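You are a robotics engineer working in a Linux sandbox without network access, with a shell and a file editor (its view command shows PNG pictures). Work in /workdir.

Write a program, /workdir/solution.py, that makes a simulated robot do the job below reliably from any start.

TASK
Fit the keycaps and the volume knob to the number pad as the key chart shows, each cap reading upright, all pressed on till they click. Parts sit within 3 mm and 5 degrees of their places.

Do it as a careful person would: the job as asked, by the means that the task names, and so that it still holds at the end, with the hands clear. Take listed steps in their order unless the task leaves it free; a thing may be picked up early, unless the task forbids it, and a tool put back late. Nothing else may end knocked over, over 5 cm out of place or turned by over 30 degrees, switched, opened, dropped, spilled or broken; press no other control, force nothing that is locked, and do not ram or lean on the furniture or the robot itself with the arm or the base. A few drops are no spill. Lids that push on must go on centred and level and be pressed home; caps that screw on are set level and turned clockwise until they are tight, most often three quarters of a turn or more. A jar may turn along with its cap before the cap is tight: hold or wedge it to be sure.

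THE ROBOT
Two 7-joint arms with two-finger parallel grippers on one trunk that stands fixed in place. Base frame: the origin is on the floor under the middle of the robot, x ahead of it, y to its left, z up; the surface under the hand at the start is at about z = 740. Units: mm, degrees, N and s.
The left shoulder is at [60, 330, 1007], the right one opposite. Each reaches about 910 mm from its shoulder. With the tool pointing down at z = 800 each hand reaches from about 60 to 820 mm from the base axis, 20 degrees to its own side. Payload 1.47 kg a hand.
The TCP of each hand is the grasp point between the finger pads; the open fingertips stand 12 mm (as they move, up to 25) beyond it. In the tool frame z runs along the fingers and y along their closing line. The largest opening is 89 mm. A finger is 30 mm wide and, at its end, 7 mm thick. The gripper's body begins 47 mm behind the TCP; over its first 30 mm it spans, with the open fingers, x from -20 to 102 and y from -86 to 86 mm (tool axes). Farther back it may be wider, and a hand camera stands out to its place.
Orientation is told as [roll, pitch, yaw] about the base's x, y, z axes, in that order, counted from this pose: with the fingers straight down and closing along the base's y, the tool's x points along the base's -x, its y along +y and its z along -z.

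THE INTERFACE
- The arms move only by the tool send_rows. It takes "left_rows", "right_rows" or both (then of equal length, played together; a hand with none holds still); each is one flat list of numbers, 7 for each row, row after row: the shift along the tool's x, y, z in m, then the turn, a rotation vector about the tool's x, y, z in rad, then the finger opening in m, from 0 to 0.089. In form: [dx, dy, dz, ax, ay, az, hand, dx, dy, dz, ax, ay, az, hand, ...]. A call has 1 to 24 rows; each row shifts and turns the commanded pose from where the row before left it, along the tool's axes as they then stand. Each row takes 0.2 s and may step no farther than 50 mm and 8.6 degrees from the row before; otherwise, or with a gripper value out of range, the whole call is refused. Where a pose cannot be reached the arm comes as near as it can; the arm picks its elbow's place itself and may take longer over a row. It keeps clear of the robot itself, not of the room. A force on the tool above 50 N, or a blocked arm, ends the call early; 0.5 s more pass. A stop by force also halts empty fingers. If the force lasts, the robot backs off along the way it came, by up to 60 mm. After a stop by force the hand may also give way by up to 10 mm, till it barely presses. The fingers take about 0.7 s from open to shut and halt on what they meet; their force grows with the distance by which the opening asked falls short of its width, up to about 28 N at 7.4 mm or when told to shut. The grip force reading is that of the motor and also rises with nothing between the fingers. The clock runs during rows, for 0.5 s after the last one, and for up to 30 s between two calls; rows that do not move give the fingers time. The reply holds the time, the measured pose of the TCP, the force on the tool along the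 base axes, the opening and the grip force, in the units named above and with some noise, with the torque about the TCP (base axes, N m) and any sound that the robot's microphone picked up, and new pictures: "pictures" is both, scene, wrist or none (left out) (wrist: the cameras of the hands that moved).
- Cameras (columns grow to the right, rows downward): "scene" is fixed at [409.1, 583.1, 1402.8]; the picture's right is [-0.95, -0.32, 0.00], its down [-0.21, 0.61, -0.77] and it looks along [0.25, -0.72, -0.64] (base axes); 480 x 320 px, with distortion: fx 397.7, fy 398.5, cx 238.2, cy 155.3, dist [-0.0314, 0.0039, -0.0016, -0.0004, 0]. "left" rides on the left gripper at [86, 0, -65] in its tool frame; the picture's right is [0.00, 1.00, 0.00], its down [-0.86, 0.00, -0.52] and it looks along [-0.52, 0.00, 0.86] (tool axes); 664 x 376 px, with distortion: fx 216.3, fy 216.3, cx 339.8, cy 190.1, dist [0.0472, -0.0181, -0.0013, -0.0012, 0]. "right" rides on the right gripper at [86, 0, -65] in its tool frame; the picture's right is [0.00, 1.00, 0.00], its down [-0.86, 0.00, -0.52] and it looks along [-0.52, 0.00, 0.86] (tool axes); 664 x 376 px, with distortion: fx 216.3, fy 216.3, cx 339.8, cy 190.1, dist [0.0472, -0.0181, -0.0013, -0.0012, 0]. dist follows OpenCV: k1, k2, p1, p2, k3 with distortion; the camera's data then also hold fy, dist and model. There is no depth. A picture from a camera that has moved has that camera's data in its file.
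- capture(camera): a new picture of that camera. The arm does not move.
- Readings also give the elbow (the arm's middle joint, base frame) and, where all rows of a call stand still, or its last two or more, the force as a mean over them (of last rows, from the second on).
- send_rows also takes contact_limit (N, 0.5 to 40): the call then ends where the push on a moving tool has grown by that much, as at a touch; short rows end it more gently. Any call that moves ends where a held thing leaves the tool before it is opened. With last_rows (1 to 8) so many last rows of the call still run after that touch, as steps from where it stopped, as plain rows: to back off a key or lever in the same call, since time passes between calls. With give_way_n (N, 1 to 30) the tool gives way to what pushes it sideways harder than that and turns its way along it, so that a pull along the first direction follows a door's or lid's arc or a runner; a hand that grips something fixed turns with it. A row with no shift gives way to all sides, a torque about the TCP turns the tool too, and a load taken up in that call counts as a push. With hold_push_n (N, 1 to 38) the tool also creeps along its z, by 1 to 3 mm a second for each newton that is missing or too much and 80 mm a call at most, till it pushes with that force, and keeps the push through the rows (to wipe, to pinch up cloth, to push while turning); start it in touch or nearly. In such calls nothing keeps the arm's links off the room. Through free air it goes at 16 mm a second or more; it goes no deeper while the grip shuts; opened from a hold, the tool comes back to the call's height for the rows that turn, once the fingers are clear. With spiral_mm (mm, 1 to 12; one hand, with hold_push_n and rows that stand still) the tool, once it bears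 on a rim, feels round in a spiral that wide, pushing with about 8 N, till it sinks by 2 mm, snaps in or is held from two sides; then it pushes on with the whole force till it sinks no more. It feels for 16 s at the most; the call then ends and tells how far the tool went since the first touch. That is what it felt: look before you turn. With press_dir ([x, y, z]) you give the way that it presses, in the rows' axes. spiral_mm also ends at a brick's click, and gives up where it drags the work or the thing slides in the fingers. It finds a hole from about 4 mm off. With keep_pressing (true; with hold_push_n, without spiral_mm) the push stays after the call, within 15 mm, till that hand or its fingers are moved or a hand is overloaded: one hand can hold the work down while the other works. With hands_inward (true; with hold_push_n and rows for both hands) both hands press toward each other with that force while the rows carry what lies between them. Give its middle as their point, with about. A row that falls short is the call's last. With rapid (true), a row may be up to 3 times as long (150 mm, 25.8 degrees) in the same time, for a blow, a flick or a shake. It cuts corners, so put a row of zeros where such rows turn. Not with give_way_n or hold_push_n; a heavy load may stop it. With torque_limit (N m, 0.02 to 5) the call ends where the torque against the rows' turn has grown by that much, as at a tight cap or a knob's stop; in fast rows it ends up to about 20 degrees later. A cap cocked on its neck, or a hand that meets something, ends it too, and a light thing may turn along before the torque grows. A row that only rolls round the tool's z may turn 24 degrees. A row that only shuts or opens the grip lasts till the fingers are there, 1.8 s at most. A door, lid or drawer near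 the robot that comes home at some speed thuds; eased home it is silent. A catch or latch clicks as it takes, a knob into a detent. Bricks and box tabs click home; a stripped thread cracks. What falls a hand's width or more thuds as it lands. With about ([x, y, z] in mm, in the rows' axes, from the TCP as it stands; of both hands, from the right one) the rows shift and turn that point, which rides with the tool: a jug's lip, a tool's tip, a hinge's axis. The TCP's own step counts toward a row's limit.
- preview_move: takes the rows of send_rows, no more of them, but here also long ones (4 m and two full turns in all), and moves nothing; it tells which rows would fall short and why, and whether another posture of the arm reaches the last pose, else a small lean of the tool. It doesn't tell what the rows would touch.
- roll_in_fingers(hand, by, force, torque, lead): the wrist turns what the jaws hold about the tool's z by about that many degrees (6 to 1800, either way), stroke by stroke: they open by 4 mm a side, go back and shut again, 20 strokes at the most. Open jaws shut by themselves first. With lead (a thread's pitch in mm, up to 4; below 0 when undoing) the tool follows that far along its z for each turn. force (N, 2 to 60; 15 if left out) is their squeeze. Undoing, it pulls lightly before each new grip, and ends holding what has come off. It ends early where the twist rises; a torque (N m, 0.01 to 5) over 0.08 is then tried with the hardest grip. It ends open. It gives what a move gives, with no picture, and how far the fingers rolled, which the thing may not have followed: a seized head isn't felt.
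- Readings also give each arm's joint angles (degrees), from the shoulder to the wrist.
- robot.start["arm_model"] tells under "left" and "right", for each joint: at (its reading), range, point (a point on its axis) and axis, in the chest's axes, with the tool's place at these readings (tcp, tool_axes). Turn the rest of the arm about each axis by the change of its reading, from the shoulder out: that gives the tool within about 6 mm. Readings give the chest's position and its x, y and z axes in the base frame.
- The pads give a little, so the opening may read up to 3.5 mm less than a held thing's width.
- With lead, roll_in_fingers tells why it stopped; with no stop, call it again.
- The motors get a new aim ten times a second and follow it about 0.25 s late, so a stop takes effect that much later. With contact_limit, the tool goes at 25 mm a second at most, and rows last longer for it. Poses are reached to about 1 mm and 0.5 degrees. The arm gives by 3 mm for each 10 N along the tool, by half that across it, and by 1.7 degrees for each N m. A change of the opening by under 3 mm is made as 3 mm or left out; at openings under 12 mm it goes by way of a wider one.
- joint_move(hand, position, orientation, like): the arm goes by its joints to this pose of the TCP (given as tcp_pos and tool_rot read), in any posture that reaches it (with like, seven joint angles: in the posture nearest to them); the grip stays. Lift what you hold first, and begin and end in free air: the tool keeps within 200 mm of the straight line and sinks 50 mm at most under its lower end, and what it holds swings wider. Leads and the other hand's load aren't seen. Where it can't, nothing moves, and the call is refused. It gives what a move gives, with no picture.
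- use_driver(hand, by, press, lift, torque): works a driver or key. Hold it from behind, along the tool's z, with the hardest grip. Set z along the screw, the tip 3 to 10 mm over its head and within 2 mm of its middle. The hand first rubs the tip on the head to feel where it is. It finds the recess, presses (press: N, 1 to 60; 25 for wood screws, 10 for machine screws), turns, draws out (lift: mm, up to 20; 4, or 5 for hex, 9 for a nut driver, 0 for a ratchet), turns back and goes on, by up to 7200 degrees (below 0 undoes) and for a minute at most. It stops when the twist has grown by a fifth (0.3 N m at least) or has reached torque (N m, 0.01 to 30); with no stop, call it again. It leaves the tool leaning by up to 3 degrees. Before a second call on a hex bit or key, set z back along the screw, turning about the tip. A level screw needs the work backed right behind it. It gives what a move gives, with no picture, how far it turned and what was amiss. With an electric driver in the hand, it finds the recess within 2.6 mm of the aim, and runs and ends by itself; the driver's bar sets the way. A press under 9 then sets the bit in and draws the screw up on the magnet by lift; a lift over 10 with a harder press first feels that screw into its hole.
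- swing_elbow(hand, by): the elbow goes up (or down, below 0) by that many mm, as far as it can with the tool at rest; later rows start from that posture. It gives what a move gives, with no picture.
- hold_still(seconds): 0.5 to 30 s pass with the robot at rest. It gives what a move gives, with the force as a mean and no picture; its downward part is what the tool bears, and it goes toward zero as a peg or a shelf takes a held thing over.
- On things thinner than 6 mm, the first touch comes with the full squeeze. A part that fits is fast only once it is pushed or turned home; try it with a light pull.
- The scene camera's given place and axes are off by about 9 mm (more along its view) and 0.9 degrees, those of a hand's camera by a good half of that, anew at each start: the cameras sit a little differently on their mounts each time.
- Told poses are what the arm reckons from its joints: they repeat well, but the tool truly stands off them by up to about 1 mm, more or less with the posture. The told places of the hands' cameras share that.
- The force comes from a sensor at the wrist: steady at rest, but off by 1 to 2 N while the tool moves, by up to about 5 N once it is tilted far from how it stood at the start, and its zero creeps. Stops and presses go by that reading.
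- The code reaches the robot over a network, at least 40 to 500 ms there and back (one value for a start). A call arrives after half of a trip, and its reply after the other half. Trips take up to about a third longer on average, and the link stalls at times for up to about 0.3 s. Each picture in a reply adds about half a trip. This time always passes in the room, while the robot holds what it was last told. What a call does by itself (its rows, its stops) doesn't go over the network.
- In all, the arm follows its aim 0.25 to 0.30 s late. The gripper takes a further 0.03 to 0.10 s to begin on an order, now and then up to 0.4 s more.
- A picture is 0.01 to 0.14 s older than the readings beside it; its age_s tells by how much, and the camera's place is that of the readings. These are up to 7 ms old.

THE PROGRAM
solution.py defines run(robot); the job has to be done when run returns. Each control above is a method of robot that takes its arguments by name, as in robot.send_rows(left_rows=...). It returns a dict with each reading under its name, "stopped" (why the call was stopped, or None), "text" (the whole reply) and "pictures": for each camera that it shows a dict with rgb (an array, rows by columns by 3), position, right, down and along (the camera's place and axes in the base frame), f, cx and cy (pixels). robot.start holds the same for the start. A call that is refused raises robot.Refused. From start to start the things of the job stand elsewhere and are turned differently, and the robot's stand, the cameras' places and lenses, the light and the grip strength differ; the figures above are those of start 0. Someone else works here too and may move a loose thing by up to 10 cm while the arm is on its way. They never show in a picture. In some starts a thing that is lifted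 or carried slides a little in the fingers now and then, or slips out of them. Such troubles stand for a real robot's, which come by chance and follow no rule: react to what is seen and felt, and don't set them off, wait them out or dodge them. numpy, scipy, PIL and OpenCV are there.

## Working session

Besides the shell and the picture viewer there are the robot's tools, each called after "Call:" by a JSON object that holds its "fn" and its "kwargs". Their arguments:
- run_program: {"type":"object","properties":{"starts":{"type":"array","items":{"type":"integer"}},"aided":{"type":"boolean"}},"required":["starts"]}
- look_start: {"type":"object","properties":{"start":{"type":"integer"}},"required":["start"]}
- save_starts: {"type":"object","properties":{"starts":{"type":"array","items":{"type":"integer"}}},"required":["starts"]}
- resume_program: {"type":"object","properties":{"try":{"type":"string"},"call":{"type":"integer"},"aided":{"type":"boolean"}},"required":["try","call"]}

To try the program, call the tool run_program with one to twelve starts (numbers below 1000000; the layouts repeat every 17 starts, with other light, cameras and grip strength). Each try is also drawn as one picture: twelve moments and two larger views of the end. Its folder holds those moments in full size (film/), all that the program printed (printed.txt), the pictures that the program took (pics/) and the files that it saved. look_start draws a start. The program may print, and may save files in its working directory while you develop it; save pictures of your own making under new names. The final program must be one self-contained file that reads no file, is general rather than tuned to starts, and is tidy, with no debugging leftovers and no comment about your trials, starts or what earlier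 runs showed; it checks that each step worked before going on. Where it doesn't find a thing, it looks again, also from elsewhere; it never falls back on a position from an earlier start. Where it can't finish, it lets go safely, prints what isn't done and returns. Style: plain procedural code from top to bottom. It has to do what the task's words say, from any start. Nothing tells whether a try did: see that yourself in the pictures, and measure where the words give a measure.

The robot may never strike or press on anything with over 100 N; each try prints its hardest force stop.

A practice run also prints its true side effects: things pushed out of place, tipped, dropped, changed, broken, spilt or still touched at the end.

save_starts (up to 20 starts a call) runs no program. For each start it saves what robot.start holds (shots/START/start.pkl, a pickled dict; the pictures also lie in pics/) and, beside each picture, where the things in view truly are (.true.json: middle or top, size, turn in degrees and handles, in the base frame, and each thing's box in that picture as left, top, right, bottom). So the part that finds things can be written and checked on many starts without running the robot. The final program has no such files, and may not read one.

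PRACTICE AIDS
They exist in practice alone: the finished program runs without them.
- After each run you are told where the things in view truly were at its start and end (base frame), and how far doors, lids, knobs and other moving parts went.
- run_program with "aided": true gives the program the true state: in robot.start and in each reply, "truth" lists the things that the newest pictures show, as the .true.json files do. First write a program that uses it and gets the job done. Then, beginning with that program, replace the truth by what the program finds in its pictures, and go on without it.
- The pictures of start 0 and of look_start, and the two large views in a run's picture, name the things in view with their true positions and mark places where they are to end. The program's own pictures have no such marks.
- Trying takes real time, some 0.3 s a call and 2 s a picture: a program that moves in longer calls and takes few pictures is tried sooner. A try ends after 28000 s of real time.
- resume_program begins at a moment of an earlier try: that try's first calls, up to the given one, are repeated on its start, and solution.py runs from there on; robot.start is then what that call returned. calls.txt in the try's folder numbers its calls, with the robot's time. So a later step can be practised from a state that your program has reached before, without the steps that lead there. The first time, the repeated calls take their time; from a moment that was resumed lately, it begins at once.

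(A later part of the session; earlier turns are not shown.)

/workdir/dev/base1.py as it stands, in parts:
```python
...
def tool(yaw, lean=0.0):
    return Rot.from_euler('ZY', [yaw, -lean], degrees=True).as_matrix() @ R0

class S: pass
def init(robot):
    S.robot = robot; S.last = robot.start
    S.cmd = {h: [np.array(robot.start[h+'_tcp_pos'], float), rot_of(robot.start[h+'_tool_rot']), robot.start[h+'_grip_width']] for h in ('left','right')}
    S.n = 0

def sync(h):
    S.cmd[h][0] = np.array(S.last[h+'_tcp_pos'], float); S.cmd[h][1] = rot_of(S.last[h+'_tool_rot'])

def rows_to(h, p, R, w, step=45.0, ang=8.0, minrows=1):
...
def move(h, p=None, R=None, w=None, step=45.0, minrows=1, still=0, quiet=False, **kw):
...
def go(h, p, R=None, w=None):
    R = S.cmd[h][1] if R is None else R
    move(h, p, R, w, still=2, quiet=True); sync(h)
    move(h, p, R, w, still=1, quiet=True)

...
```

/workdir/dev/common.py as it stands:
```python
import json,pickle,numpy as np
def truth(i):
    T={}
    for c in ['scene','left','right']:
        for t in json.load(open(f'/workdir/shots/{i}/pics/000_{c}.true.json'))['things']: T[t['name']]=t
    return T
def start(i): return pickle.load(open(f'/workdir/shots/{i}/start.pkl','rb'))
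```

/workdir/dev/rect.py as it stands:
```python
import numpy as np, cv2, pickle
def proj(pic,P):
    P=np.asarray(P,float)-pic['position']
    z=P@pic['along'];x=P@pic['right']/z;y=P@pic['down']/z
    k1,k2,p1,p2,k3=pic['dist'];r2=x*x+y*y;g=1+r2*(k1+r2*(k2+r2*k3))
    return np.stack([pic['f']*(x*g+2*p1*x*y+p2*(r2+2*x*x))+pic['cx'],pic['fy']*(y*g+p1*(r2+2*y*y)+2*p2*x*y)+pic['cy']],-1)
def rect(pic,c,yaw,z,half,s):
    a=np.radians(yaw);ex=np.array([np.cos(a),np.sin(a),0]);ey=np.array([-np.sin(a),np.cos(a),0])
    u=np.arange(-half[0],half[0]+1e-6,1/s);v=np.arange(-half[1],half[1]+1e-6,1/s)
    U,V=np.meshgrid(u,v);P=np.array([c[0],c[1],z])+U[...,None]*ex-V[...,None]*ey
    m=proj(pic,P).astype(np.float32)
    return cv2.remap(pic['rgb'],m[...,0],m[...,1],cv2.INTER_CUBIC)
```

```bash
cd /workdir; cat $(ls -d runs/* | tail -1)/printed.txt | cut -c1-260
```

```text
t2.0 cmd [ 350.  380. 1000.] got [349.6, 379.9, 999.4] [-0.1, 0.0, 0.0] F [0.2, 0.0, 0.0] T [-0.01, 0.03, 0.0] w 88.9 0.0  
t15.6 cmd [565. -20. 772.] got [565.9, -19.6, 772.4] [0.1, 0.2, -167.1] F [0.0, -0.1, 0.0] T [0.04, 0.01, 0.0] w 15.6 27.5  
   TRUTH {'name': 'four keycap', 'centre': [563.0, -19.0, 789.0], 'size': [17.0, 17.0, 12.0], 'yaw': -77.0, 'tilt': 1, 'foot_top_z': [783.0, 795.0]}
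   TRUTH {'name': 'four keycap', 'centre': [491.0, -138.0, 779.0], 'size': [17.0, 17.0, 12.0], 'yaw': 95.0, 'tilt': 0, 'foot_top_z': [773.0, 785.0]}
PROBE 4 0
t32.2 cmd [ 491. -135.  785.] got [491.7, -135.7, 797.5] [-0.1, 0.4, 4.6] F [-0.2, -0.4, -0.1] T [-0.05, -0.02, 0.0] w 15.6 27.3 STOP 
   TRUTH {'name': 'number pad', 'centre': [485.0, -106.0, 754.0], 'size': [102.0, 132.0, 28.0], 'yaw': 94.0, 'tilt': 0, 'foot_top_z': [740.0, 768.0]}
   TRUTH {'name': 'four keycap', 'centre': [492.0, -135.0, 771.0], 'size': [17.0, 17.0, 12.0], 'yaw': 95.0, 'tilt': 0, 'foot_top_z': [765.0, 777.0]}
PROBE -4 0
t38.6 cmd [ 491.6 -143.   785. ] got [492.1, -142.7, 797.1] [-0.1, -0.1, 4.1] F [0.0, 1.1, 0.4] T [0.0, 0.03, 0.0] w 15.6 28.3 STOP 
PROBE 0 4
t44.7 cmd [ 487.3 -139.3  785. ] got [488.5, -138.8, 797.1] [0.0, 0.4, 4.6] F [0.6, 0.6, 0.6] T [-0.07, -0.11, 0.0] w 15.6 28.4 STOP 
PROBE 0 -4
t50.4 cmd [ 495.3 -138.7  785. ] got [495.4, -138.8, 797.4] [-0.2, 0.0, 4.6] F [-1.3, -0.4, 0.5] T [0.01, 0.0, -0.01] w 15.6 28.2 STOP 
PROBE 3 0
t56.4 cmd [ 491. -136.  785.] got [491.4, -136.2, 796.8] [0.0, 0.4, 4.6] F [0.1, -0.4, -0.1] T [-0.05, 0.01, 0.0] w 15.6 28.1 STOP 
PROBE -3 0
t62.9 cmd [ 491.5 -142.   785. ] got [491.6, -141.1, 795.4] [-0.1, -0.1, 4.6] F [-0.8, 1.0, 0.1] T [0.0, -0.04, 0.01] w 15.6 28.3 STOP 
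PROBE 0 3
t69.3 cmd [ 488.3 -139.2  785. ] got [489.6, -138.6, 795.6] [-0.1, -0.2, 4.6] F [1.5, 0.0, 0.2] T [-0.01, -0.1, 0.0] w 15.6 28.3 STOP 
PROBE 0 -3
t75.5 cmd [ 494.3 -138.8  785. ] got [494.3, -139.4, 796.1] [-0.1, -0.1, 4.6] F [-0.4, 0.4, 0.3] T [-0.06, -0.02, 0.0] w 15.6 27.7 STOP 
PROBE 2 0
t81.8 cmd [ 491.1 -137.   785. ] got [491.7, -138.3, 794.7] [0.2, -0.2, 4.6] F [-0.2, -2.1, 0.5] T [-0.09, -0.05, -0.01] w 15.6 28.5 STOP 
PROBE -2 0
t88.5 cmd [ 491.4 -141.   785. ] got [491.5, -140.0, 793.5] [0.0, -0.2, 4.7] F [0.2, 2.6, 0.3] T [0.03, -0.04, 0.0] w 15.6 27.2 STOP 
PROBE 0 2
t95.1 cmd [ 489.3 -139.1  785. ] got [490.3, -139.1, 794.8] [-0.1, -0.3, 4.6] F [1.9, 0.0, 1.3] T [-0.02, -0.07, -0.01] w 15.6 28.2 STOP 
   TRUTH {'name': 'number pad', 'centre': [485.0, -106.0, 754.0], 'size': [102.0, 132.0, 28.0], 'yaw': 94.0, 'tilt': 0, 'foot_top_z': [740.0, 768.0]}
   TRUTH {'name': 'four keycap', 'centre': [491.0, -138.0, 769.0], 'size': [17.0, 17.0, 12.0], 'yaw': 95.0, 'tilt': 1, 'foot_top_z': [762.0, 775.0]}
PROBE 0 -2
t101.9 cmd [ 493.3 -138.8  785. ] got [493.2, -139.1, 794.7] [0.0, 0.4, 4.2] F [-0.4, 0.3, -0.1] T [-0.04, 0.0, -0.01] w 15.6 27.9 STOP 
PROBE 1 0
t108.9 cmd [ 491.2 -138.   785. ] got [491.7, -139.5, 792.1] [-0.1, -0.1, 4.7] F [0.0, -0.6, 0.5] T [-0.03, -0.04, 0.0] w 15.6 27.7 STOP 
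PROBE -1 0
t115.6 cmd [ 491.3 -140.   785. ] got [491.7, -140.0, 792.9] [0.0, 0.2, 4.3] F [0.7, 0.4, -0.2] T [0.02, -0.02, 0.0] w 15.6 27.9 STOP 
PROBE 0 1
t122.5 cmd [ 490.3 -139.1  785. ] got [491.1, -139.2, 793.5] [0.1, 0.2, 4.8] F [0.6, 0.0, 0.5] T [-0.01, -0.02, 0.0] w 15.6 27.8 STOP 
PROBE 0 -1
t129.0 cmd [ 492.3 -138.9  785. ] got [492.0, -139.1, 793.9] [0.1, 0.2, 4.8] F [-1.2, -0.7, 0.0] T [0.0, -0.01, 0.0] w 15.6 28.4 STOP 
PROBE 0 0
t135.8 cmd [ 491.3 -139.   785. ] got [491.7, -139.2, 792.1] [0.1, 0.2, 4.3] F [0.2, 0.2, 0.6] T [-0.04, 0.02, -0.01] w 15.6 27.8 STOP 
   TRUTH {'name': 'number pad', 'centre': [484.0, -106.0, 754.0], 'size': [102.0, 132.0, 28.0], 'yaw': 94.0, 'tilt': 0, 'foot_top_z': [740.0, 768.0]}
   TRUTH {'name': 'four keycap', 'centre': [492.0, -138.0, 766.0], 'size': [17.0, 17.0, 12.0], 'yaw': 95.0, 'tilt': 0, 'foot_top_z': [760.0, 772.0]}
t137.4 cmd [ 491.7 -139.2  791.4] got [491.8, -139.1, 792.1] [0.1, 0.2, 4.3] F [-0.1, -0.1, 2.4] T [-0.04, 0.05, -0.01] w 15.6 27.6  
t138.7 cmd [ 491.7 -139.2  790.7] got [491.8, -139.1, 792.1] [0.1, 0.2, 4.3] F [0.0, 0.0, 2.4] T [-0.04, 0.05, -0.01] w 15.6 28.4  
t140.0 cmd [ 491.7 -139.2  790. ] got [491.8, -139.1, 792.0] [0.1, 0.2, 4.2] F [-1.4, -0.6, 4.7] T [-0.06, 0.06, -0.01] w 15.6 27.4  
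t141.3 cmd [ 491.7 -139.2  789.3] got [491.8, -139.1, 792.0] [0.1, 0.2, 4.2] F [-2.4, -1.0, 7.1] T [-0.06, 0.08, -0.02] w 15.6 27.5  
t142.7 cmd [ 491.7 -139.2  788.6] got [491.8, -139.1, 792.0] [0.1, 0.2, 4.2] F [-2.4, -1.1, 7.0] T [-0.05, 0.1, -0.02] w 15.6 27.5  
t144.0 cmd [ 491.7 -139.2  787.9] got [491.9, -139.1, 791.9] [0.1, 0.2, 4.2] F [-3.3, -1.4, 9.3] T [-0.09, 0.12, -0.02] w 15.6 28.0  
t145.3 cmd [ 491.7 -139.2  787.2] got [491.7, -139.3, 790.7] [0.1, 0.2, 4.2] F [-3.6, -1.7, 9.7] T [-0.09, 0.11, 0.0] w 15.6 27.7  ['heard: snap']
t146.6 cmd [ 491.7 -139.2  786.5] got [491.7, -139.3, 790.7] [0.1, 0.2, 4.2] F [-3.9, -1.8, 9.9] T [-0.09, 0.09, 0.0] w 15.6 28.0  
t147.9 cmd [ 491.7 -139.2  785.8] got [491.7, -139.3, 790.7] [0.1, 0.2, 4.3] F [-4.5, -1.8, 11.9] T [-0.12, 0.13, 0.0] w 15.6 28.2  
t149.3 cmd [ 491.7 -139.2  785.1] got [491.7, -139.3, 790.7] [0.1, 0.3, 4.3] F [-5.5, -2.4, 14.2] T [-0.12, 0.18, 0.0] w 15.6 27.6  
t150.6 cmd [ 491.7 -139.2  784.4] got [491.7, -139.3, 790.8] [0.1, 0.3, 4.3] F [-5.6, -2.4, 14.3] T [-0.12, 0.19, 0.01] w 15.6 27.2  
t151.9 cmd [ 491.7 -139.2  783.7] got [491.7, -139.3, 790.8] [0.1, 0.3, 4.3] F [-6.5, -2.8, 16.4] T [-0.14, 0.22, 0.03] w 15.6 27.6  
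   TRUTH {'name': 'number pad', 'centre': [485.0, -106.0, 754.0], 'size': [102.0, 132.0, 28.0], 'yaw': 94.0, 'tilt': 0, 'foot_top_z': [740.0, 768.0]}
   TRUTH {'name': 'four keycap', 'centre': [492.0, -139.0, 765.0], 'size': [17.0, 17.0, 12.0], 'yaw': 94.0, 'tilt': 0, 'foot_top_z': [759.0, 771.0]}
t154.1 cmd [ 491.7 -139.2  783.7] got [491.7, -139.3, 790.8] [0.2, 0.3, 4.4] F [0.0, 0.6, -0.1] T [-0.08, 0.0, 0.0] w 24.7 0.0  
   TRUTH {'name': 'number pad', 'centre': [485.0, -106.0, 754.0], 'size': [102.0, 132.0, 28.0], 'yaw': 94.0, 'tilt': 0, 'foot_top_z': [740.0, 768.0]}
   TRUTH {'name': 'four keycap', 'centre': [492.0, -139.0, 765.0], 'size': [17.0, 17.0, 12.0], 'yaw': 95.0, 'tilt': 0, 'foot_top_z': [759.0, 771.0]}
t158.8 cmd [ 491.7 -139.2  808.7] got [491.2, -138.3, 807.8] [0.1, 0.1, 4.3] F [0.0, 0.4, -0.1] T [-0.05, 0.0, -0.01] w 0.0 22.6  
t165.1 cmd [ 491.3 -139.   785. ] got [491.3, -139.1, 795.2] [0.1, 0.1, 4.3] F [-0.1, 0.3, 0.5] T [-0.03, -0.03, 0.0] w 0.0 21.8 STOP 
t166.4 cmd [ 491.3 -139.1  794.4] got [491.4, -139.0, 795.1] [0.1, 0.1, 4.3] F [-0.8, -0.1, 2.6] T [-0.03, -0.02, -0.01] w 0.0 22.2  
t167.7 cmd [ 491.3 -139.1  793.6] got [491.4, -139.0, 795.0] [0.1, 0.1, 4.3] F [-1.8, -0.6, 4.9] T [-0.04, 0.01, 0.0] w 0.0 22.1  
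t169.0 cmd [ 491.3 -139.1  792.8] got [491.4, -139.0, 795.0] [0.1, 0.1, 4.3] F [-1.8, -0.4, 5.0] T [-0.06, 0.0, 0.0] w 0.0 21.7  
t170.3 cmd [ 491.3 -139.1  792. ] got [491.4, -139.0, 795.0] [0.1, 0.1, 4.3] F [-2.8, -1.0, 7.3] T [-0.04, 0.03, 0.0] w 0.0 21.7  
t171.7 cmd [ 491.3 -139.1  791.2] got [491.4, -139.0, 794.9] [0.1, 0.2, 4.3] F [-3.9, -1.4, 9.3] T [-0.06, 0.05, 0.0] w 0.0 22.0  
t173.0 cmd [ 491.3 -139.1  790.4] got [491.4, -139.0, 794.9] [0.1, 0.2, 4.3] F [-4.9, -1.7, 11.7] T [-0.08, 0.08, 0.0] w 0.0 21.6  
t174.3 cmd [ 491.3 -139.1  789.6] got [491.4, -139.0, 794.9] [0.1, 0.2, 4.3] F [-5.0, -1.8, 11.6] T [-0.08, 0.08, 0.0] w 0.0 22.1  
t175.6 cmd [ 491.3 -139.1  788.8] got [491.4, -139.0, 794.9] [0.2, 0.2, 4.3] F [-6.0, -2.2, 14.0] T [-0.11, 0.09, 0.0] w 0.0 22.3  
t176.9 cmd [ 491.3 -139.1  788. ] got [491.4, -138.9, 794.8] [0.2, 0.2, 4.3] F [-6.9, -2.7, 16.0] T [-0.1, 0.13, 0.0] w 0.0 21.8  
t178.3 cmd [ 491.3 -139.1  787.2] got [491.4, -138.9, 794.8] [0.2, 0.2, 4.3] F [-8.2, -3.2, 19.3] T [-0.12, 0.16, 0.01] w 0.0 22.2  
t179.6 cmd [ 491.3 -139.1  786.4] got [491.4, -138.9, 794.8] [0.2, 0.2, 4.3] F [-7.9, -3.0, 19.0] T [-0.11, 0.15, 0.0] w 0.0 21.8  
t180.9 cmd [ 491.3 -139.1  785.6] got [491.5, -138.8, 794.8] [0.2, 0.2, 4.3] F [-9.1, -3.6, 21.1] T [-0.12, 0.17, 0.01] w 0.0 22.2  
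t182.3 cmd [ 491.3 -139.1  784.8] got [491.5, -138.8, 794.8] [0.2, 0.2, 4.3] F [-9.9, -4.0, 22.9] T [-0.13, 0.2, 0.0] w 0.0 22.3  
t183.6 cmd [ 491.3 -139.1  784. ] got [491.5, -138.7, 794.8] [0.2, 0.2, 4.3] F [-10.7, -4.4, 24.9] T [-0.12, 0.24, 0.0] w 0.0 22.4  
t188.2 cmd [ 491.3 -139.1  819. ] got [491.3, -138.9, 819.5] [0.1, 0.1, 4.4] F [0.4, 0.1, 0.1] T [-0.01, 0.06, 0.0] w 88.9 0.1  
   TRUTH {'name': 'number pad', 'centre': [485.0, -106.0, 754.0], 'size': [102.0, 132.0, 28.0], 'yaw': 94.0, 'tilt': 0, 'foot_top_z': [740.0, 768.0]}
   TRUTH {'name': 'four keycap', 'centre': [492.0, -139.0, 765.0], 'size': [17.0, 17.0, 12.0], 'yaw': 95.0, 'tilt': 0, 'foot_top_z': [759.0, 771.0]}
```

```bash
cd /workdir; cat > dev/snapm.py <<'EOF'
import sys,cv2,numpy as np,pickle
out,cols,sc=sys.argv[1],int(sys.argv[2]),float(sys.argv[3]); fs=sys.argv[4:]
crop=None; gam=0.7
while '=' in fs[0]:
    k,v=fs.pop(0).split('=')
    if k=='crop': crop=list(map(int,v.split(',')))
    if k=='gam': gam=float(v)
ims=[]
for f in fs:
    im=pickle.load(open(f,'rb'))['pic']['rgb'][...,::-1]
    if crop: im=im[crop[1]:crop[3],crop[0]:crop[2]]
    im=(255*(im/255.)**gam).astype(np.uint8)
    im=cv2.resize(im,None,fx=sc,fy=sc,interpolation=cv2.INTER_CUBIC)
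    cv2.putText(im,f.split('/')[-1],(3,12),0,0.4,(0,255,255),1)
    ims.append(im)
while len(ims)%cols: ims.append(ims[0]*0)
cv2.imwrite(out,np.vstack([np.hstack(ims[i:i+cols]) for i in range(0,len(ims),cols)]))
EOF
python3 dev/snapm.py v/a.png 4 2.2 crop=260,130,420,310 runs/005_start10/snap_0*.pkl
```

```text
(no output)
```

View /workdir/v/a.png

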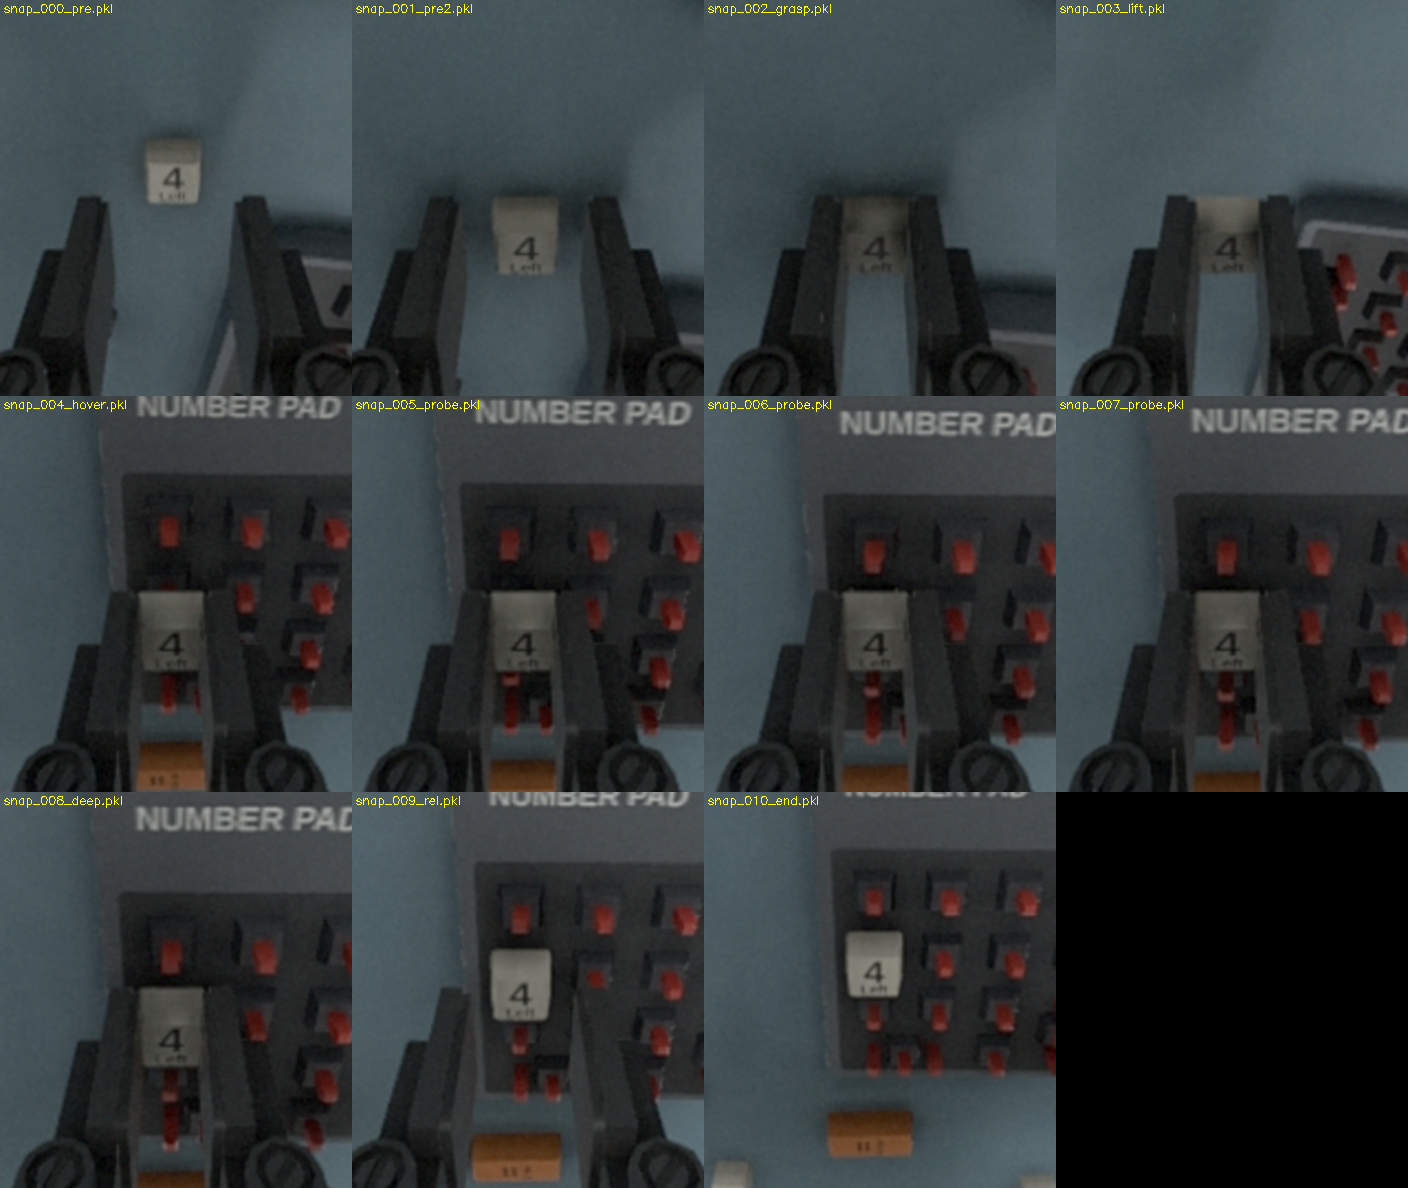

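```bash
cd /workdir; cat > dev/v2.py <<'EOF'
import sys; sys.path.insert(0,'/workdir/dev')
from rect import *
from common import *
ims=[]
for i in [1,4,9,11,14,16]:
    d=start(i);T=truth(i)
    X,Y=np.meshgrid(np.arange(1000,250,-1.5),np.arange(600,-600,-1.5),indexing='ij')
    P=np.stack([X,Y,X*0+740],-1)
    out=[]
    for c in ['left','right']:
        m=proj(d['pictures'][c],P).astype(np.float32)
        out.append(cv2.remap(d['pictures'][c]['rgb'],m[...,0],m[...,1],cv2.INTER_LINEAR))
    im=np.where((Y>0)[...,None],out[0],out[1])
    im=(255*(im/255)**.7).astype(np.uint8)
    for x in range(300,1000,100): im[int((1000-x)/1.5),::5]=(255,255,0)
    for y in range(-500,600,100): im[::5,int((600-y)/1.5)]=(255,255,0)
    ims.append(im[...,::-1])
cv2.imwrite('/workdir/v/a.png',np.vstack([np.hstack(ims[:2]),np.hstack(ims[2:4]),np.hstack(ims[4:])]))
EOF
python3 dev/v2.py
```

```text
(no output)
```

View /workdir/v/a.png

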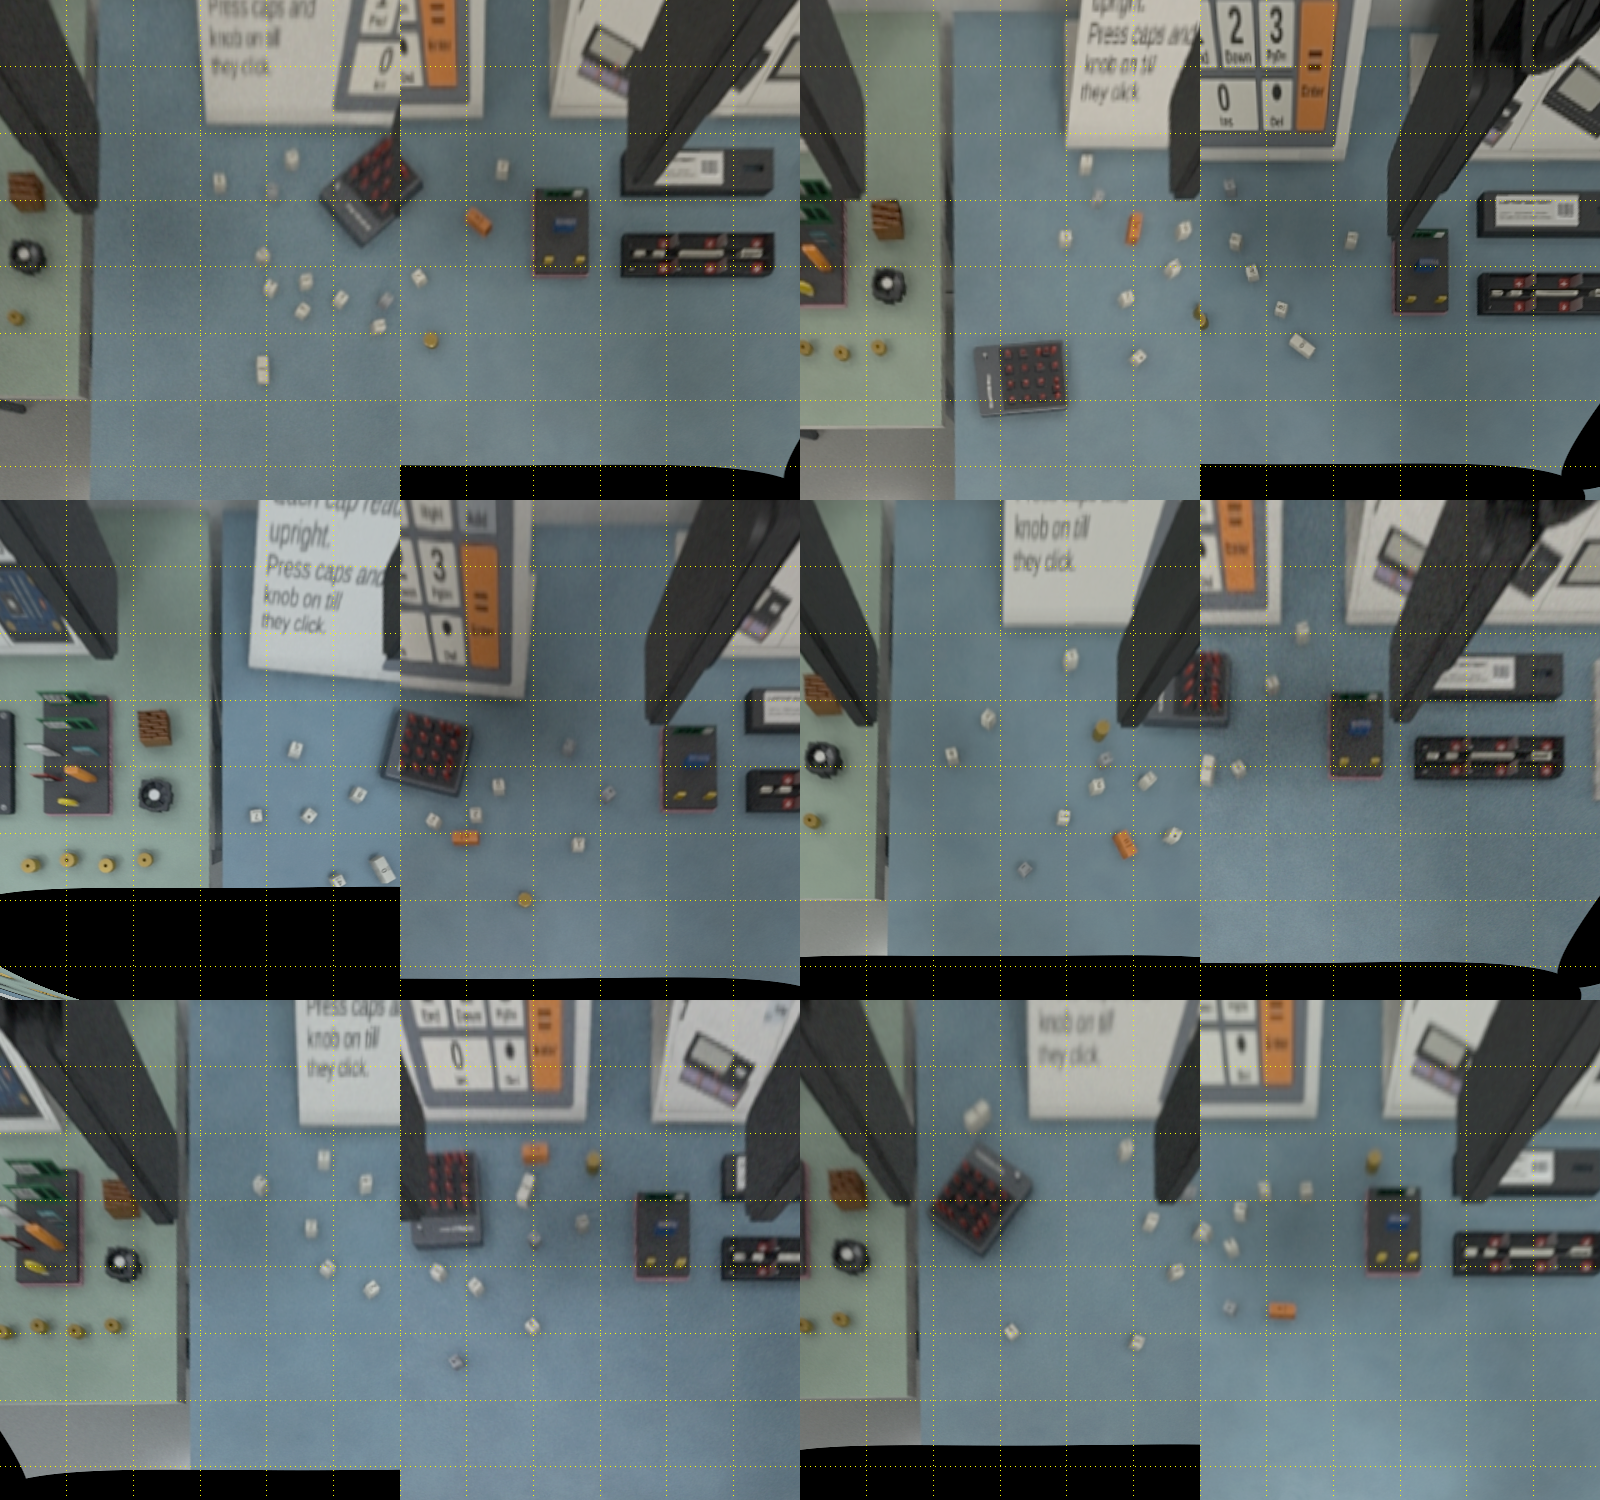

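```bash
cd /workdir; cat > dev/v3.py <<'EOF'
import sys; sys.path.insert(0,'/workdir/dev')
from rect import *
from common import *
def ray(p,u,v): return p['along']+(u-p['cx'])/p['f']*p['right']+(v-p['cy'])/p['fy']*p['down']
for i,b,t in [(15,(83.6,210),(2.9,69.3)),(5,(75.7,207),(1.4,76.4)),(0,(125,250),(21,130)),(16,(375,241),(462,129)),(11,(383,244),(444,105))]:
    p=start(i)['pictures']['scene'];r=ray(p,*b);B=p['position']+r*(740-p['position'][2])/r[2]
    r=ray(p,*t);Tp=p['position']+r*(B[1]-p['position'][1])/r[1]
    print(i,B.round(),Tp.round(),np.degrees(np.arctan2(Tp[0]-B[0],Tp[2]-B[2])))
for n,t in truth(1).items(): print(n,t['centre'],t['yaw'])
EOF
python3 dev/v3.py
cat > dev/ex4.py <<'EOF'

def joints(h): print('   J',S.last[h+'_joint angles'],S.last[h+'_elbow'],[l for l in S.last['text'].split('\n') if 'allow' in l])
def pv(h,p,yaw0,yaw1,lean=0):
    rows=[];keep=list(S.cmd[h]);p0=keep[0].copy()
    n=int(max(2,np.ceil(abs(yaw1-yaw0)/45)))
    for i in range(1,n+1):
        q=p0+(np.array(p)-p0)*i/n;R=tool(yaw0+(yaw1-yaw0)*i/n,lean*i/n)
        rows+=rows_to(h,q,R,89,1e4,1e4);S.cmd[h]=[q,R,89]
    S.cmd[h]=keep
    r=S.robot.preview_move(**{h+'_rows':[float(x) for r in rows for x in r]})
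    print('PV',p,yaw1,lean,{k:v for k,v in r.items() if k not in('truth',)})
def run(robot):
    init(robot)
    h='left'
    move('right', [350, -450, 1000], tool(0))
    go(h,[500,100,850],tool(0)); joints(h)
    for p,y,l in [([700,0,800],0,0),([750,20,800],0,0),([750,20,800],-24,15),([750,20,800],-24,-15),([750,20,800],336,15),([750,20,800],156,-15),([750,20,800],156,15),([750,20,800],132,-15),([750,20,800],312,15),([750,20,800],-48,15),([500,100,800],-60,0),([500,100,800],-90,0),([500,100,800],370,0)]:
        pv(h,p,0,y,l)
    for y in [-20,-40,-60,-20,60,120,180,240,300,320,340,360,380,300,180,90,0]:
        move(h,[500,100,850],tool(y),still=2); joints(h); sync(h)
    for p in [[600,0,850],[680,0,850],[690,-20,850],[500,-200,850],[400,-250,800],[400,300,800],[350,400,800],[700,400,800],[500,100,850]]:
        move(h,p,tool(45),still=2); joints(h); sync(h)
EOF
cat dev/base1.py dev/ex4.py > solution.py
```

```text
15 [774.  69. 740.] [ 915.   69. 1005.] 28.051966317886915
5 [755. 197. 740.] [909. 197. 992.] 31.38504475687857
0 [784. 192. 740.] [ 928.  192. 1006.] 28.389757792381523
16 [ 829. -164.  740.] [ 972. -164. 1005.] 28.268506525440433
11 [ 821. -112.  740.] [ 970. -112.  996.] 30.17008819436723
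number pad [715.0, 48.0, 754.0] 42.0
volume knob [490.0, -46.0, 747.0] -154.0
seven keycap [583.0, -28.0, 746.0] -144.0
eight keycap [728.0, 279.0, 746.0] 93.0
nine keycap [535.0, 151.0, 746.0] -36.0
minus keycap [552.0, 28.0, 746.0] -127.0
four keycap [553.0, 95.0, 746.0] -127.0
five keycap [617.0, 212.0, 746.0] -48.0
six keycap [764.0, 171.0, 746.0] -161.0
plus keycap [715.0, 199.0, 746.0] -7.0
one keycap [741.0, -149.0, 746.0] 79.0
two keycap [580.0, 147.0, 746.0] 13.0
three keycap [513.0, 38.0, 746.0] -168.0
enter keycap [665.0, -115.0, 746.0] -41.0
zero keycap [446.0, 210.0, 746.0] 3.0
point keycap [569.0, 200.0, 746.0] -120.0
```

Call:
{"fn": "run_program", "kwargs": {"starts": [1], "aided": true}}

```text
start 1: the program ran to its end; ended at 69 s after 42 calls; force stops 0; side effects: none; picture: runs/006_start1/film.png
truly, at the start (base frame, mm): number pad middle [715.0, 48.0, 754.0], turned 42.0 degrees; volume knob middle [490.0, -46.0, 747.0], turned -154.0 degrees; seven keycap middle [583.0, -28.0, 746.0], turned -144.0 degrees; eight keycap middle [728.0, 279.0, 746.0], turned 93.0 degrees; nine keycap middle [535.0, 151.0, 746.0], turned -36.0 degrees; minus keycap middle [552.0, 28.0, 746.0], turned -127.0 degrees; four keycap middle [553.0, 95.0, 746.0], turned -127.0 degrees; five keycap middle [617.0, 212.0, 746.0], turned -48.0 degrees; six keycap middle [764.0, 171.0, 746.0], turned -161.0 degrees; plus keycap middle [715.0, 199.0, 746.0], turned -7.0 degrees; one keycap middle [741.0, -149.0, 746.0], turned 79.0 degrees; two keycap middle [580.0, 147.0, 746.0], turned 13.0 degrees; three keycap middle [513.0, 38.0, 746.0], turned -168.0 degrees; enter keycap middle [665.0, -115.0, 746.0], turned -41.0 degrees; zero keycap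 middle [446.0, 210.0, 746.0], turned 3.0 degrees; point keycap middle [569.0, 200.0, 746.0], turned -120.0 degrees
truly, at the end (base frame, mm): number pad middle [715.0, 48.0, 754.0], turned 42.0 degrees; volume knob middle [490.0, -46.0, 747.0], turned -154.0 degrees; seven keycap middle [583.0, -28.0, 746.0], turned -144.0 degrees; eight keycap middle [728.0, 279.0, 746.0], turned 93.0 degrees; nine keycap middle [535.0, 151.0, 746.0], turned -36.0 degrees; minus keycap middle [552.0, 28.0, 746.0], turned -127.0 degrees; four keycap middle [553.0, 95.0, 746.0], turned -127.0 degrees; five keycap middle [617.0, 212.0, 746.0], turned -48.0 degrees; six keycap middle [764.0, 171.0, 746.0], turned -161.0 degrees; plus keycap middle [715.0, 199.0, 746.0], turned -7.0 degrees; one keycap middle [741.0, -149.0, 746.0], turned 79.0 degrees; two keycap middle [580.0, 147.0, 746.0], turned 13.0 degrees; three keycap middle [513.0, 38.0, 746.0], turned -168.0 degrees; enter keycap middle [665.0, -115.0, 746.0], turned -41.0 degrees; zero keycap middle [446.0, 210.0, 746.0], turned 3.0 degrees; point keycap middle [569.0, 200.0, 746.0], turned -120.0 degrees
.] got [600.4, -0.1, 849.7] [0.0, 0.2, 44.7] F [0.1, 0.0, 0.1] T [0.0, 0.02, 0.01] w 88.9 0.0  
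   J [66.6, 51.7, -53.3, 79.8, 42.4, 69.5, -126.1] [198.0, 118.0, 1164.0] ["left joints allow a turn about the tool's z of: [60.0, -310.0]"]
t52.2 cmd [680.   0. 850.] got [679.5, 0.2, 850.2] [-0.2, -0.2, 45.2] F [0.3, 0.2, 0.1] T [-0.02, 0.06, 0.01] w 88.9 0.1  
   J [47.4, 65.5, -48.6, 47.4, 43.6, 80.4, -121.5] [279.3, 150.0, 1097.0] ["left joints allow a turn about the tool's z of: [60.0, -300.0]"]
t53.8 cmd [690. -20. 850.] got [687.8, -17.3, 851.1] [0.0, 0.0, 45.0] F [0.0, 0.0, 0.3] T [0.01, -0.01, 0.0] w 88.9 0.1  ['left hand out of reach, approached as far as the arm can: row 1 (row 1: the arm is stretched; short by 4.0 mm and 0.0 degrees)']
   J [36.3, 75.0, -43.2, 21.4, 41.4, 89.1, -113.2] [317.0, 186.0, 1046.1] ["left joints allow a turn about the tool's z of: [60.0, -290.0]"]
t56.2 cmd [ 500. -200.  850.] got [500.5, -200.1, 850.0] [0.2, 0.1, 45.0] F [-0.1, -0.1, 0.1] T [0.0, -0.02, 0.01] w 88.9 0.0  
   J [70.3, 59.9, -41.9, 55.4, 36.6, 76.1, -99.2] [185.1, 85.0, 1119.8] ["left joints allow a turn about the tool's z of: [80.0, -280.0]"]
t58.6 cmd [ 400. -250.  800.] got [400.4, -249.5, 799.7] [0.0, -0.1, 45.0] F [0.1, -0.1, -0.1] T [0.01, 0.02, 0.0] w 88.9 0.0  
   J [83.9, 59.2, -42.0, 67.0, 38.4, 67.2, -93.0] [124.0, 63.9, 1123.9] ["left joints allow a turn about the tool's z of: [90.0, -270.0]"]
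t62.3 cmd [400. 300. 800.] got [399.0, 300.1, 798.5] [-0.2, 0.1, 45.1] F [-0.1, -0.2, -0.4] T [0.02, -0.01, 0.01] w 88.9 0.1  
   J [121.2, 11.7, -113.2, 154.5, 21.1, 31.8, -145.4] [81.0, 272.1, 1297.9] ["left joints allow a turn about the tool's z of: [30.0, -360.0]"]
t63.9 cmd [350. 400. 800.] got [350.5, 399.7, 799.6] [0.0, -0.1, 45.0] F [0.0, -0.2, 0.2] T [0.02, 0.0, 0.0] w 88.9 0.1  
   J [122.9, 18.6, -131.1, 162.2, 26.1, 32.9, -167.0] [60.0, 256.8, 1296.1] ["left joints allow a turn about the tool's z of: [10.0, -360.0]"]
t66.5 cmd [700. 400. 800.] got [700.4, 399.4, 799.7] [0.1, 0.0, 44.9] F [0.0, 0.2, 0.2] T [-0.03, 0.0, 0.0] w 88.9 0.1  
   J [147.5, -51.8, -141.5, 78.8, -34.0, 61.2, -123.3] [292.9, 439.9, 1156.0] ["left joints allow a turn about the tool's z of: [60.0, -310.0]"]
t69.4 cmd [500. 100. 850.] got [499.7, 99.8, 850.2] [0.1, 0.0, 44.9] F [-0.1, 0.1, 0.0] T [-0.01, -0.01, -0.01] w 88.9 0.0  
   J [155.6, -23.2, -124.7, 119.3, -25.1, 49.8, -89.6] [208.0, 349.8, 1265.1] ["left joints allow a turn about the tool's z of: [110.0, -270.0]"]
```

```bash
cd /workdir; cat $(ls -d runs/* | tail -1)/printed.txt | sed 's/ F \[.*w 88[.0-9]* [.0-9]*//' | cut -c1-620
```

```text
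t2.4 cmd [ 350. -450. 1000.] got [349.4, -450.6, 1000.4] [0.2, 0.0, 0.1]  
   J [78.4, 22.7, -54.0, 119.4, 24.4, 49.3, -169.8] [130.0, 200.0, 1265.0] ["left joints allow a turn about the tool's z of: [10.0, -360.0]"]
PV [700, 0, 800] 0 0 {'stopped': None, 'text': 'every row is in reach', 'every row is in reach': '', 'pictures': {}}
PV [750, 20, 800] 0 0 {'stopped': None, 'text': 'left hand would fall short: row 2 (row 2: the arm is stretched; short by 34.0 mm and 0.0 degrees; no clear posture reaches the last pose from here; it does with the tool turned by [0.0, -30.0, 0.0] degrees about the base axes)', 'left hand would fall short': 'row 2 (row 2: the arm is stretched; short by 34.0 mm and 0.0 degrees; no clear posture reaches the last pose from here; it does with the tool turned by [0.0, -30.0, 0.0] degrees about the base axes)', 'pictures': {}}
PV [750, 20, 800] -24 15 {'stopped': None, 'text': 'every row is in reach', 'every row is in reach': '', 'pictures': {}}
PV [750, 20, 800] -24 -15 {'stopped': None, 'text': 'left hand would fall short: row 2 (row 2: joint 7 at its end (1 is at the shoulder); short by 84.0 mm and 9.0 degrees; no clear posture reaches the last pose from here)', 'left hand would fall short': 'row 2 (row 2: joint 7 at its end (1 is at the shoulder); short by 84.0 mm and 9.0 degrees; no clear posture reaches the last pose from here)', 'pictures': {}}
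PV [750, 20, 800] 336 15 {'stopped': None, 'text': 'every row is in reach', 'every row is in reach': '', 'pictures': {}}
PV [750, 20, 800] 156 -15 {'stopped': None, 'text': 'every row is in reach', 'every row is in reach': '', 'pictures': {}}
PV [750, 20, 800] 156 15 {'stopped': None, 'text': 'left hand would fall short: row 3, 4 (row 3: the arm is stretched; short by 7.0 mm and 3.0 degrees; no clear posture reaches the last pose from here)', 'left hand would fall short': 'row 3, 4 (row 3: the arm is stretched; short by 7.0 mm and 3.0 degrees; no clear posture reaches the last pose from here)', 'pictures': {}}
PV [750, 20, 800] 132 -15 {'stopped': None, 'text': 'every row is in reach', 'every row is in reach': '', 'pictures': {}}
PV [750, 20, 800] 312 15 {'stopped': None, 'text': 'every row is in reach', 'every row is in reach': '', 'pictures': {}}
PV [750, 20, 800] -48 15 {'stopped': None, 'text': 'left hand would fall short: row 2 (row 2: joint 7 at its end (1 is at the shoulder); short by 21.0 mm and 4.0 degrees; another posture of the arm reaches the last pose)', 'left hand would fall short': 'row 2 (row 2: joint 7 at its end (1 is at the shoulder); short by 21.0 mm and 4.0 degrees; another posture of the arm reaches the last pose)', 'pictures': {}}
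PV [500, 100, 800] -60 0 {'stopped': None, 'text': 'every row is in reach', 'every row is in reach': '', 'pictures': {}}
PV [500, 100, 800] -90 0 {'stopped': None, 'text': 'left hand would fall short: row 2 (row 2: joint 7 at its end (1 is at the shoulder); short by 10.0 mm and 20.0 degrees; another posture of the arm reaches the last pose)', 'left hand would fall short': 'row 2 (row 2: joint 7 at its end (1 is at the shoulder); short by 10.0 mm and 20.0 degrees; another posture of the arm reaches the last pose)', 'pictures': {}}
PV [500, 100, 800] 370 0 {'stopped': None, 'text': 'every row is in reach', 'every row is in reach': '', 'pictures': {}}
t8.6 cmd [500. 100. 850.] got [500.3, 99.7, 849.7] [0.0, 0.0, -19.9]  
   J [39.5, 14.1, -12.3, 120.3, 4.1, 46.0, -175.1] [160.0, 262.0, 1279.0] ["left joints allow a turn about the tool's z of: [0.0, -360.0]"]
t10.3 cmd [500. 100. 850.] got [500.5, 100.3, 849.7] [0.1, -0.1, -40.2]  
   J [-23.6, 22.7, 54.3, 119.4, -24.5, 49.4, -175.1] [207.1, 346.9, 1265.0] ["left joints allow a turn about the tool's z of: [20.0, -360.0]"]
t11.9 cmd [500. 100. 850.] got [499.7, 99.9, 850.4] [-0.3, 0.1, -59.9]  
   J [-41.1, 50.0, 81.2, 116.0, -54.9, 67.3, -175.5] [266.9, 441.9, 1189.1] ["left joints allow a turn about the tool's z of: [0.0, -360.0]"]
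t14.0 cmd [500. 100. 850.] got [500.2, 100.0, 849.4] [0.1, -0.1, -19.9]  
   J [-39.3, 42.7, 76.4, 117.0, -48.7, 61.6, -139.0] [253.2, 422.0, 1213.9] ["left joints allow a turn about the tool's z of: [40.0, -340.0]"]
t17.1 cmd [500. 100. 850.] got [500.1, 99.9, 850.8] [0.0, 0.1, 59.8]  
   J [-32.7, 30.2, 65.7, 118.4, -34.6, 53.7, -68.3] [226.1, 380.3, 1249.1] ["left joints allow a turn about the tool's z of: [120.0, -260.0]"]
t19.7 cmd [500. 100. 850.] got [499.9, 99.9, 849.9] [-0.2, 0.0, 120.0]  
   J [-22.9, 22.3, 53.6, 119.5, -24.0, 49.2, -15.3] [206.0, 345.9, 1266.2] ["left joints allow a turn about the tool's z of: [180.0, -200.0]"]
t22.3 cmd [500. 100. 850.] got [499.6, 99.7, 850.0] [0.0, -0.1, 180.0]  
   J [-13.5, 18.6, 43.2, 119.8, -17.2, 47.8, 39.9] [195.1, 325.1, 1272.1] ["left joints allow a turn about the tool's z of: [240.0, -140.0]"]
t25.0 cmd [500. 100. 850.] got [499.8, 100.1, 850.1] [0.2, -0.1, -120.1]  
   J [-3.7, 16.0, 32.6, 120.4, -11.7, 46.4, 95.9] [185.0, 310.2, 1275.9] ["left joints allow a turn about the tool's z of: [300.0, -80.0]"]
t27.8 cmd [500. 100. 850.] got [500.6, 100.7, 849.9] [0.1, 0.0, -59.9]  
   J [3.0, 15.2, 25.5, 120.2, -9.0, 46.3, 154.0] [181.0, 301.0, 1276.9] ["left joints allow a turn about the tool's z of: [360.0, -20.0]"]
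t29.5 cmd [500. 100. 850.] got [499.6, 100.0, 849.5] [0.0, 0.0, -40.0]  
   J [6.0, 14.8, 22.5, 120.4, -7.8, 46.2, 173.2] [178.9, 296.9, 1278.1] ["left joints allow a turn about the tool's z of: [360.0, 0.0]"]
t31.1 cmd [500. 100. 850.] got [500.5, 99.8, 850.7] [0.0, 0.3, -20.0]  
   J [69.0, 18.9, -43.6, 119.4, 17.4, 48.3, 175.2] [140.9, 220.9, 1272.0] ["left joints allow a turn about the tool's z of: [360.0, -30.0]"]
t32.8 cmd [500. 100. 850.] got [499.5, 99.9, 849.9] [-0.2, -0.1, 0.0]  
   J [94.3, 41.2, -75.6, 117.3, 47.3, 60.6, 175.2] [96.1, 124.0, 1219.1] ["left joints allow a turn about the tool's z of: [360.0, -10.0]"]
t34.1 cmd [500. 100. 850.] got [499.8, 99.4, 849.9] [0.1, -0.1, 15.0]  ['left hand out of reach, approached as far as the arm can: row 3 (row 3: joint 7 at its end (1 is at the shoulder); short by 0.0 mm and 5.0 degrees)']
   J [94.6, 89.7, -102.9, 113.6, 84.3, 101.5, 175.4] [87.1, 34.0, 1020.1] ["left joints allow a turn about the tool's z of: [350.0, 0.0]"]
t37.2 cmd [500. 100. 850.] got [500.9, 100.5, 850.1] [-0.1, 0.0, -59.9]  
   J [94.8, 87.3, -101.6, 113.6, 82.9, 99.6, 100.4] [87.0, 35.0, 1030.9] ["left joints allow a turn about the tool's z of: [280.0, -70.0]"]
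t41.5 cmd [500. 100. 850.] got [499.6, 100.3, 850.2] [0.0, -0.1, 180.0]  
   J [96.0, 81.8, -98.5, 113.9, 79.1, 94.4, -19.0] [81.1, 37.2, 1056.0] ["left joints allow a turn about the tool's z of: [160.0, -190.0]"]
t44.9 cmd [500. 100. 850.] got [498.8, 99.9, 849.6] [0.0, 0.1, 90.0]  
   J [97.0, 76.3, -95.5, 114.4, 75.3, 89.3, -108.0] [78.0, 41.9, 1081.1] ["left joints allow a turn about the tool's z of: [70.0, -280.0]"]
t48.3 cmd [500. 100. 850.] got [500.3, 100.4, 849.8] [0.3, -0.2, 0.0]  
   J [86.7, 28.7, -63.8, 118.7, 32.4, 52.4, -175.2] [116.0, 172.0, 1253.1] ["left joints allow a turn about the tool's z of: [10.0, -360.0]"]
t50.6 cmd [600.   0. 850.] got [600.4, -0.1, 849.7] [0.0, 0.2, 44.7]  
   J [66.6, 51.7, -53.3, 79.8, 42.4, 69.5, -126.1] [198.0, 118.0, 1164.0] ["left joints allow a turn about the tool's z of: [60.0, -310.0]"]
t52.2 cmd [680.   0. 850.] got [679.5, 0.2, 850.2] [-0.2, -0.2, 45.2]  
   J [47.4, 65.5, -48.6, 47.4, 43.6, 80.4, -121.5] [279.3, 150.0, 1097.0] ["left joints allow a turn about the tool's z of: [60.0, -300.0]"]
t53.8 cmd [690. -20. 850.] got [687.8, -17.3, 851.1] [0.0, 0.0, 45.0]  ['left hand out of reach, approached as far as the arm can: row 1 (row 1: the arm is stretched; short by 4.0 mm and 0.0 degrees)']
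   J [36.3, 75.0, -43.2, 21.4, 41.4, 89.1, -113.2] [317.0, 186.0, 1046.1] ["left joints allow a turn about the tool's z of: [60.0, -290.0]"]
t56.2 cmd [ 500. -200.  850.] got [500.5, -200.1, 850.0] [0.2, 0.1, 45.0]  
   J [70.3, 59.9, -41.9, 55.4, 36.6, 76.1, -99.2] [185.1, 85.0, 1119.8] ["left joints allow a turn about the tool's z of: [80.0, -280.0]"]
t58.6 cmd [ 400. -250.  800.] got [400.4, -249.5, 799.7] [0.0, -0.1, 45.0]  
   J [83.9, 59.2, -42.0, 67.0, 38.4, 67.2, -93.0] [124.0, 63.9, 1123.9] ["left joints allow a turn about the tool's z of: [90.0, -270.0]"]
t62.3 cmd [400. 300. 800.] got [399.0, 300.1, 798.5] [-0.2, 0.1, 45.1]  
   J [121.2, 11.7, -113.2, 154.5, 21.1, 31.8, -145.4] [81.0, 272.1, 1297.9] ["left joints allow a turn about the tool's z of: [30.0, -360.0]"]
t63.9 cmd [350. 400. 800.] got [350.5, 399.7, 799.6] [0.0, -0.1, 45.0]  
   J [122.9, 18.6, -131.1, 162.2, 26.1, 32.9, -167.0] [60.0, 256.8, 1296.1] ["left joints allow a turn about the tool's z of: [10.0, -360.0]"]
t66.5 cmd [700. 400. 800.] got [700.4, 399.4, 799.7] [0.1, 0.0, 44.9]  
   J [147.5, -51.8, -141.5, 78.8, -34.0, 61.2, -123.3] [292.9, 439.9, 1156.0] ["left joints allow a turn about the tool's z of: [60.0, -310.0]"]
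t69.4 cmd [500. 100. 850.] got [499.7, 99.8, 850.2] [0.1, 0.0, 44.9]  
   J [155.6, -23.2, -124.7, 119.3, -25.1, 49.8, -89.6] [208.0, 349.8, 1265.1] ["left joints allow a turn about the tool's z of: [110.0, -270.0]"]
```

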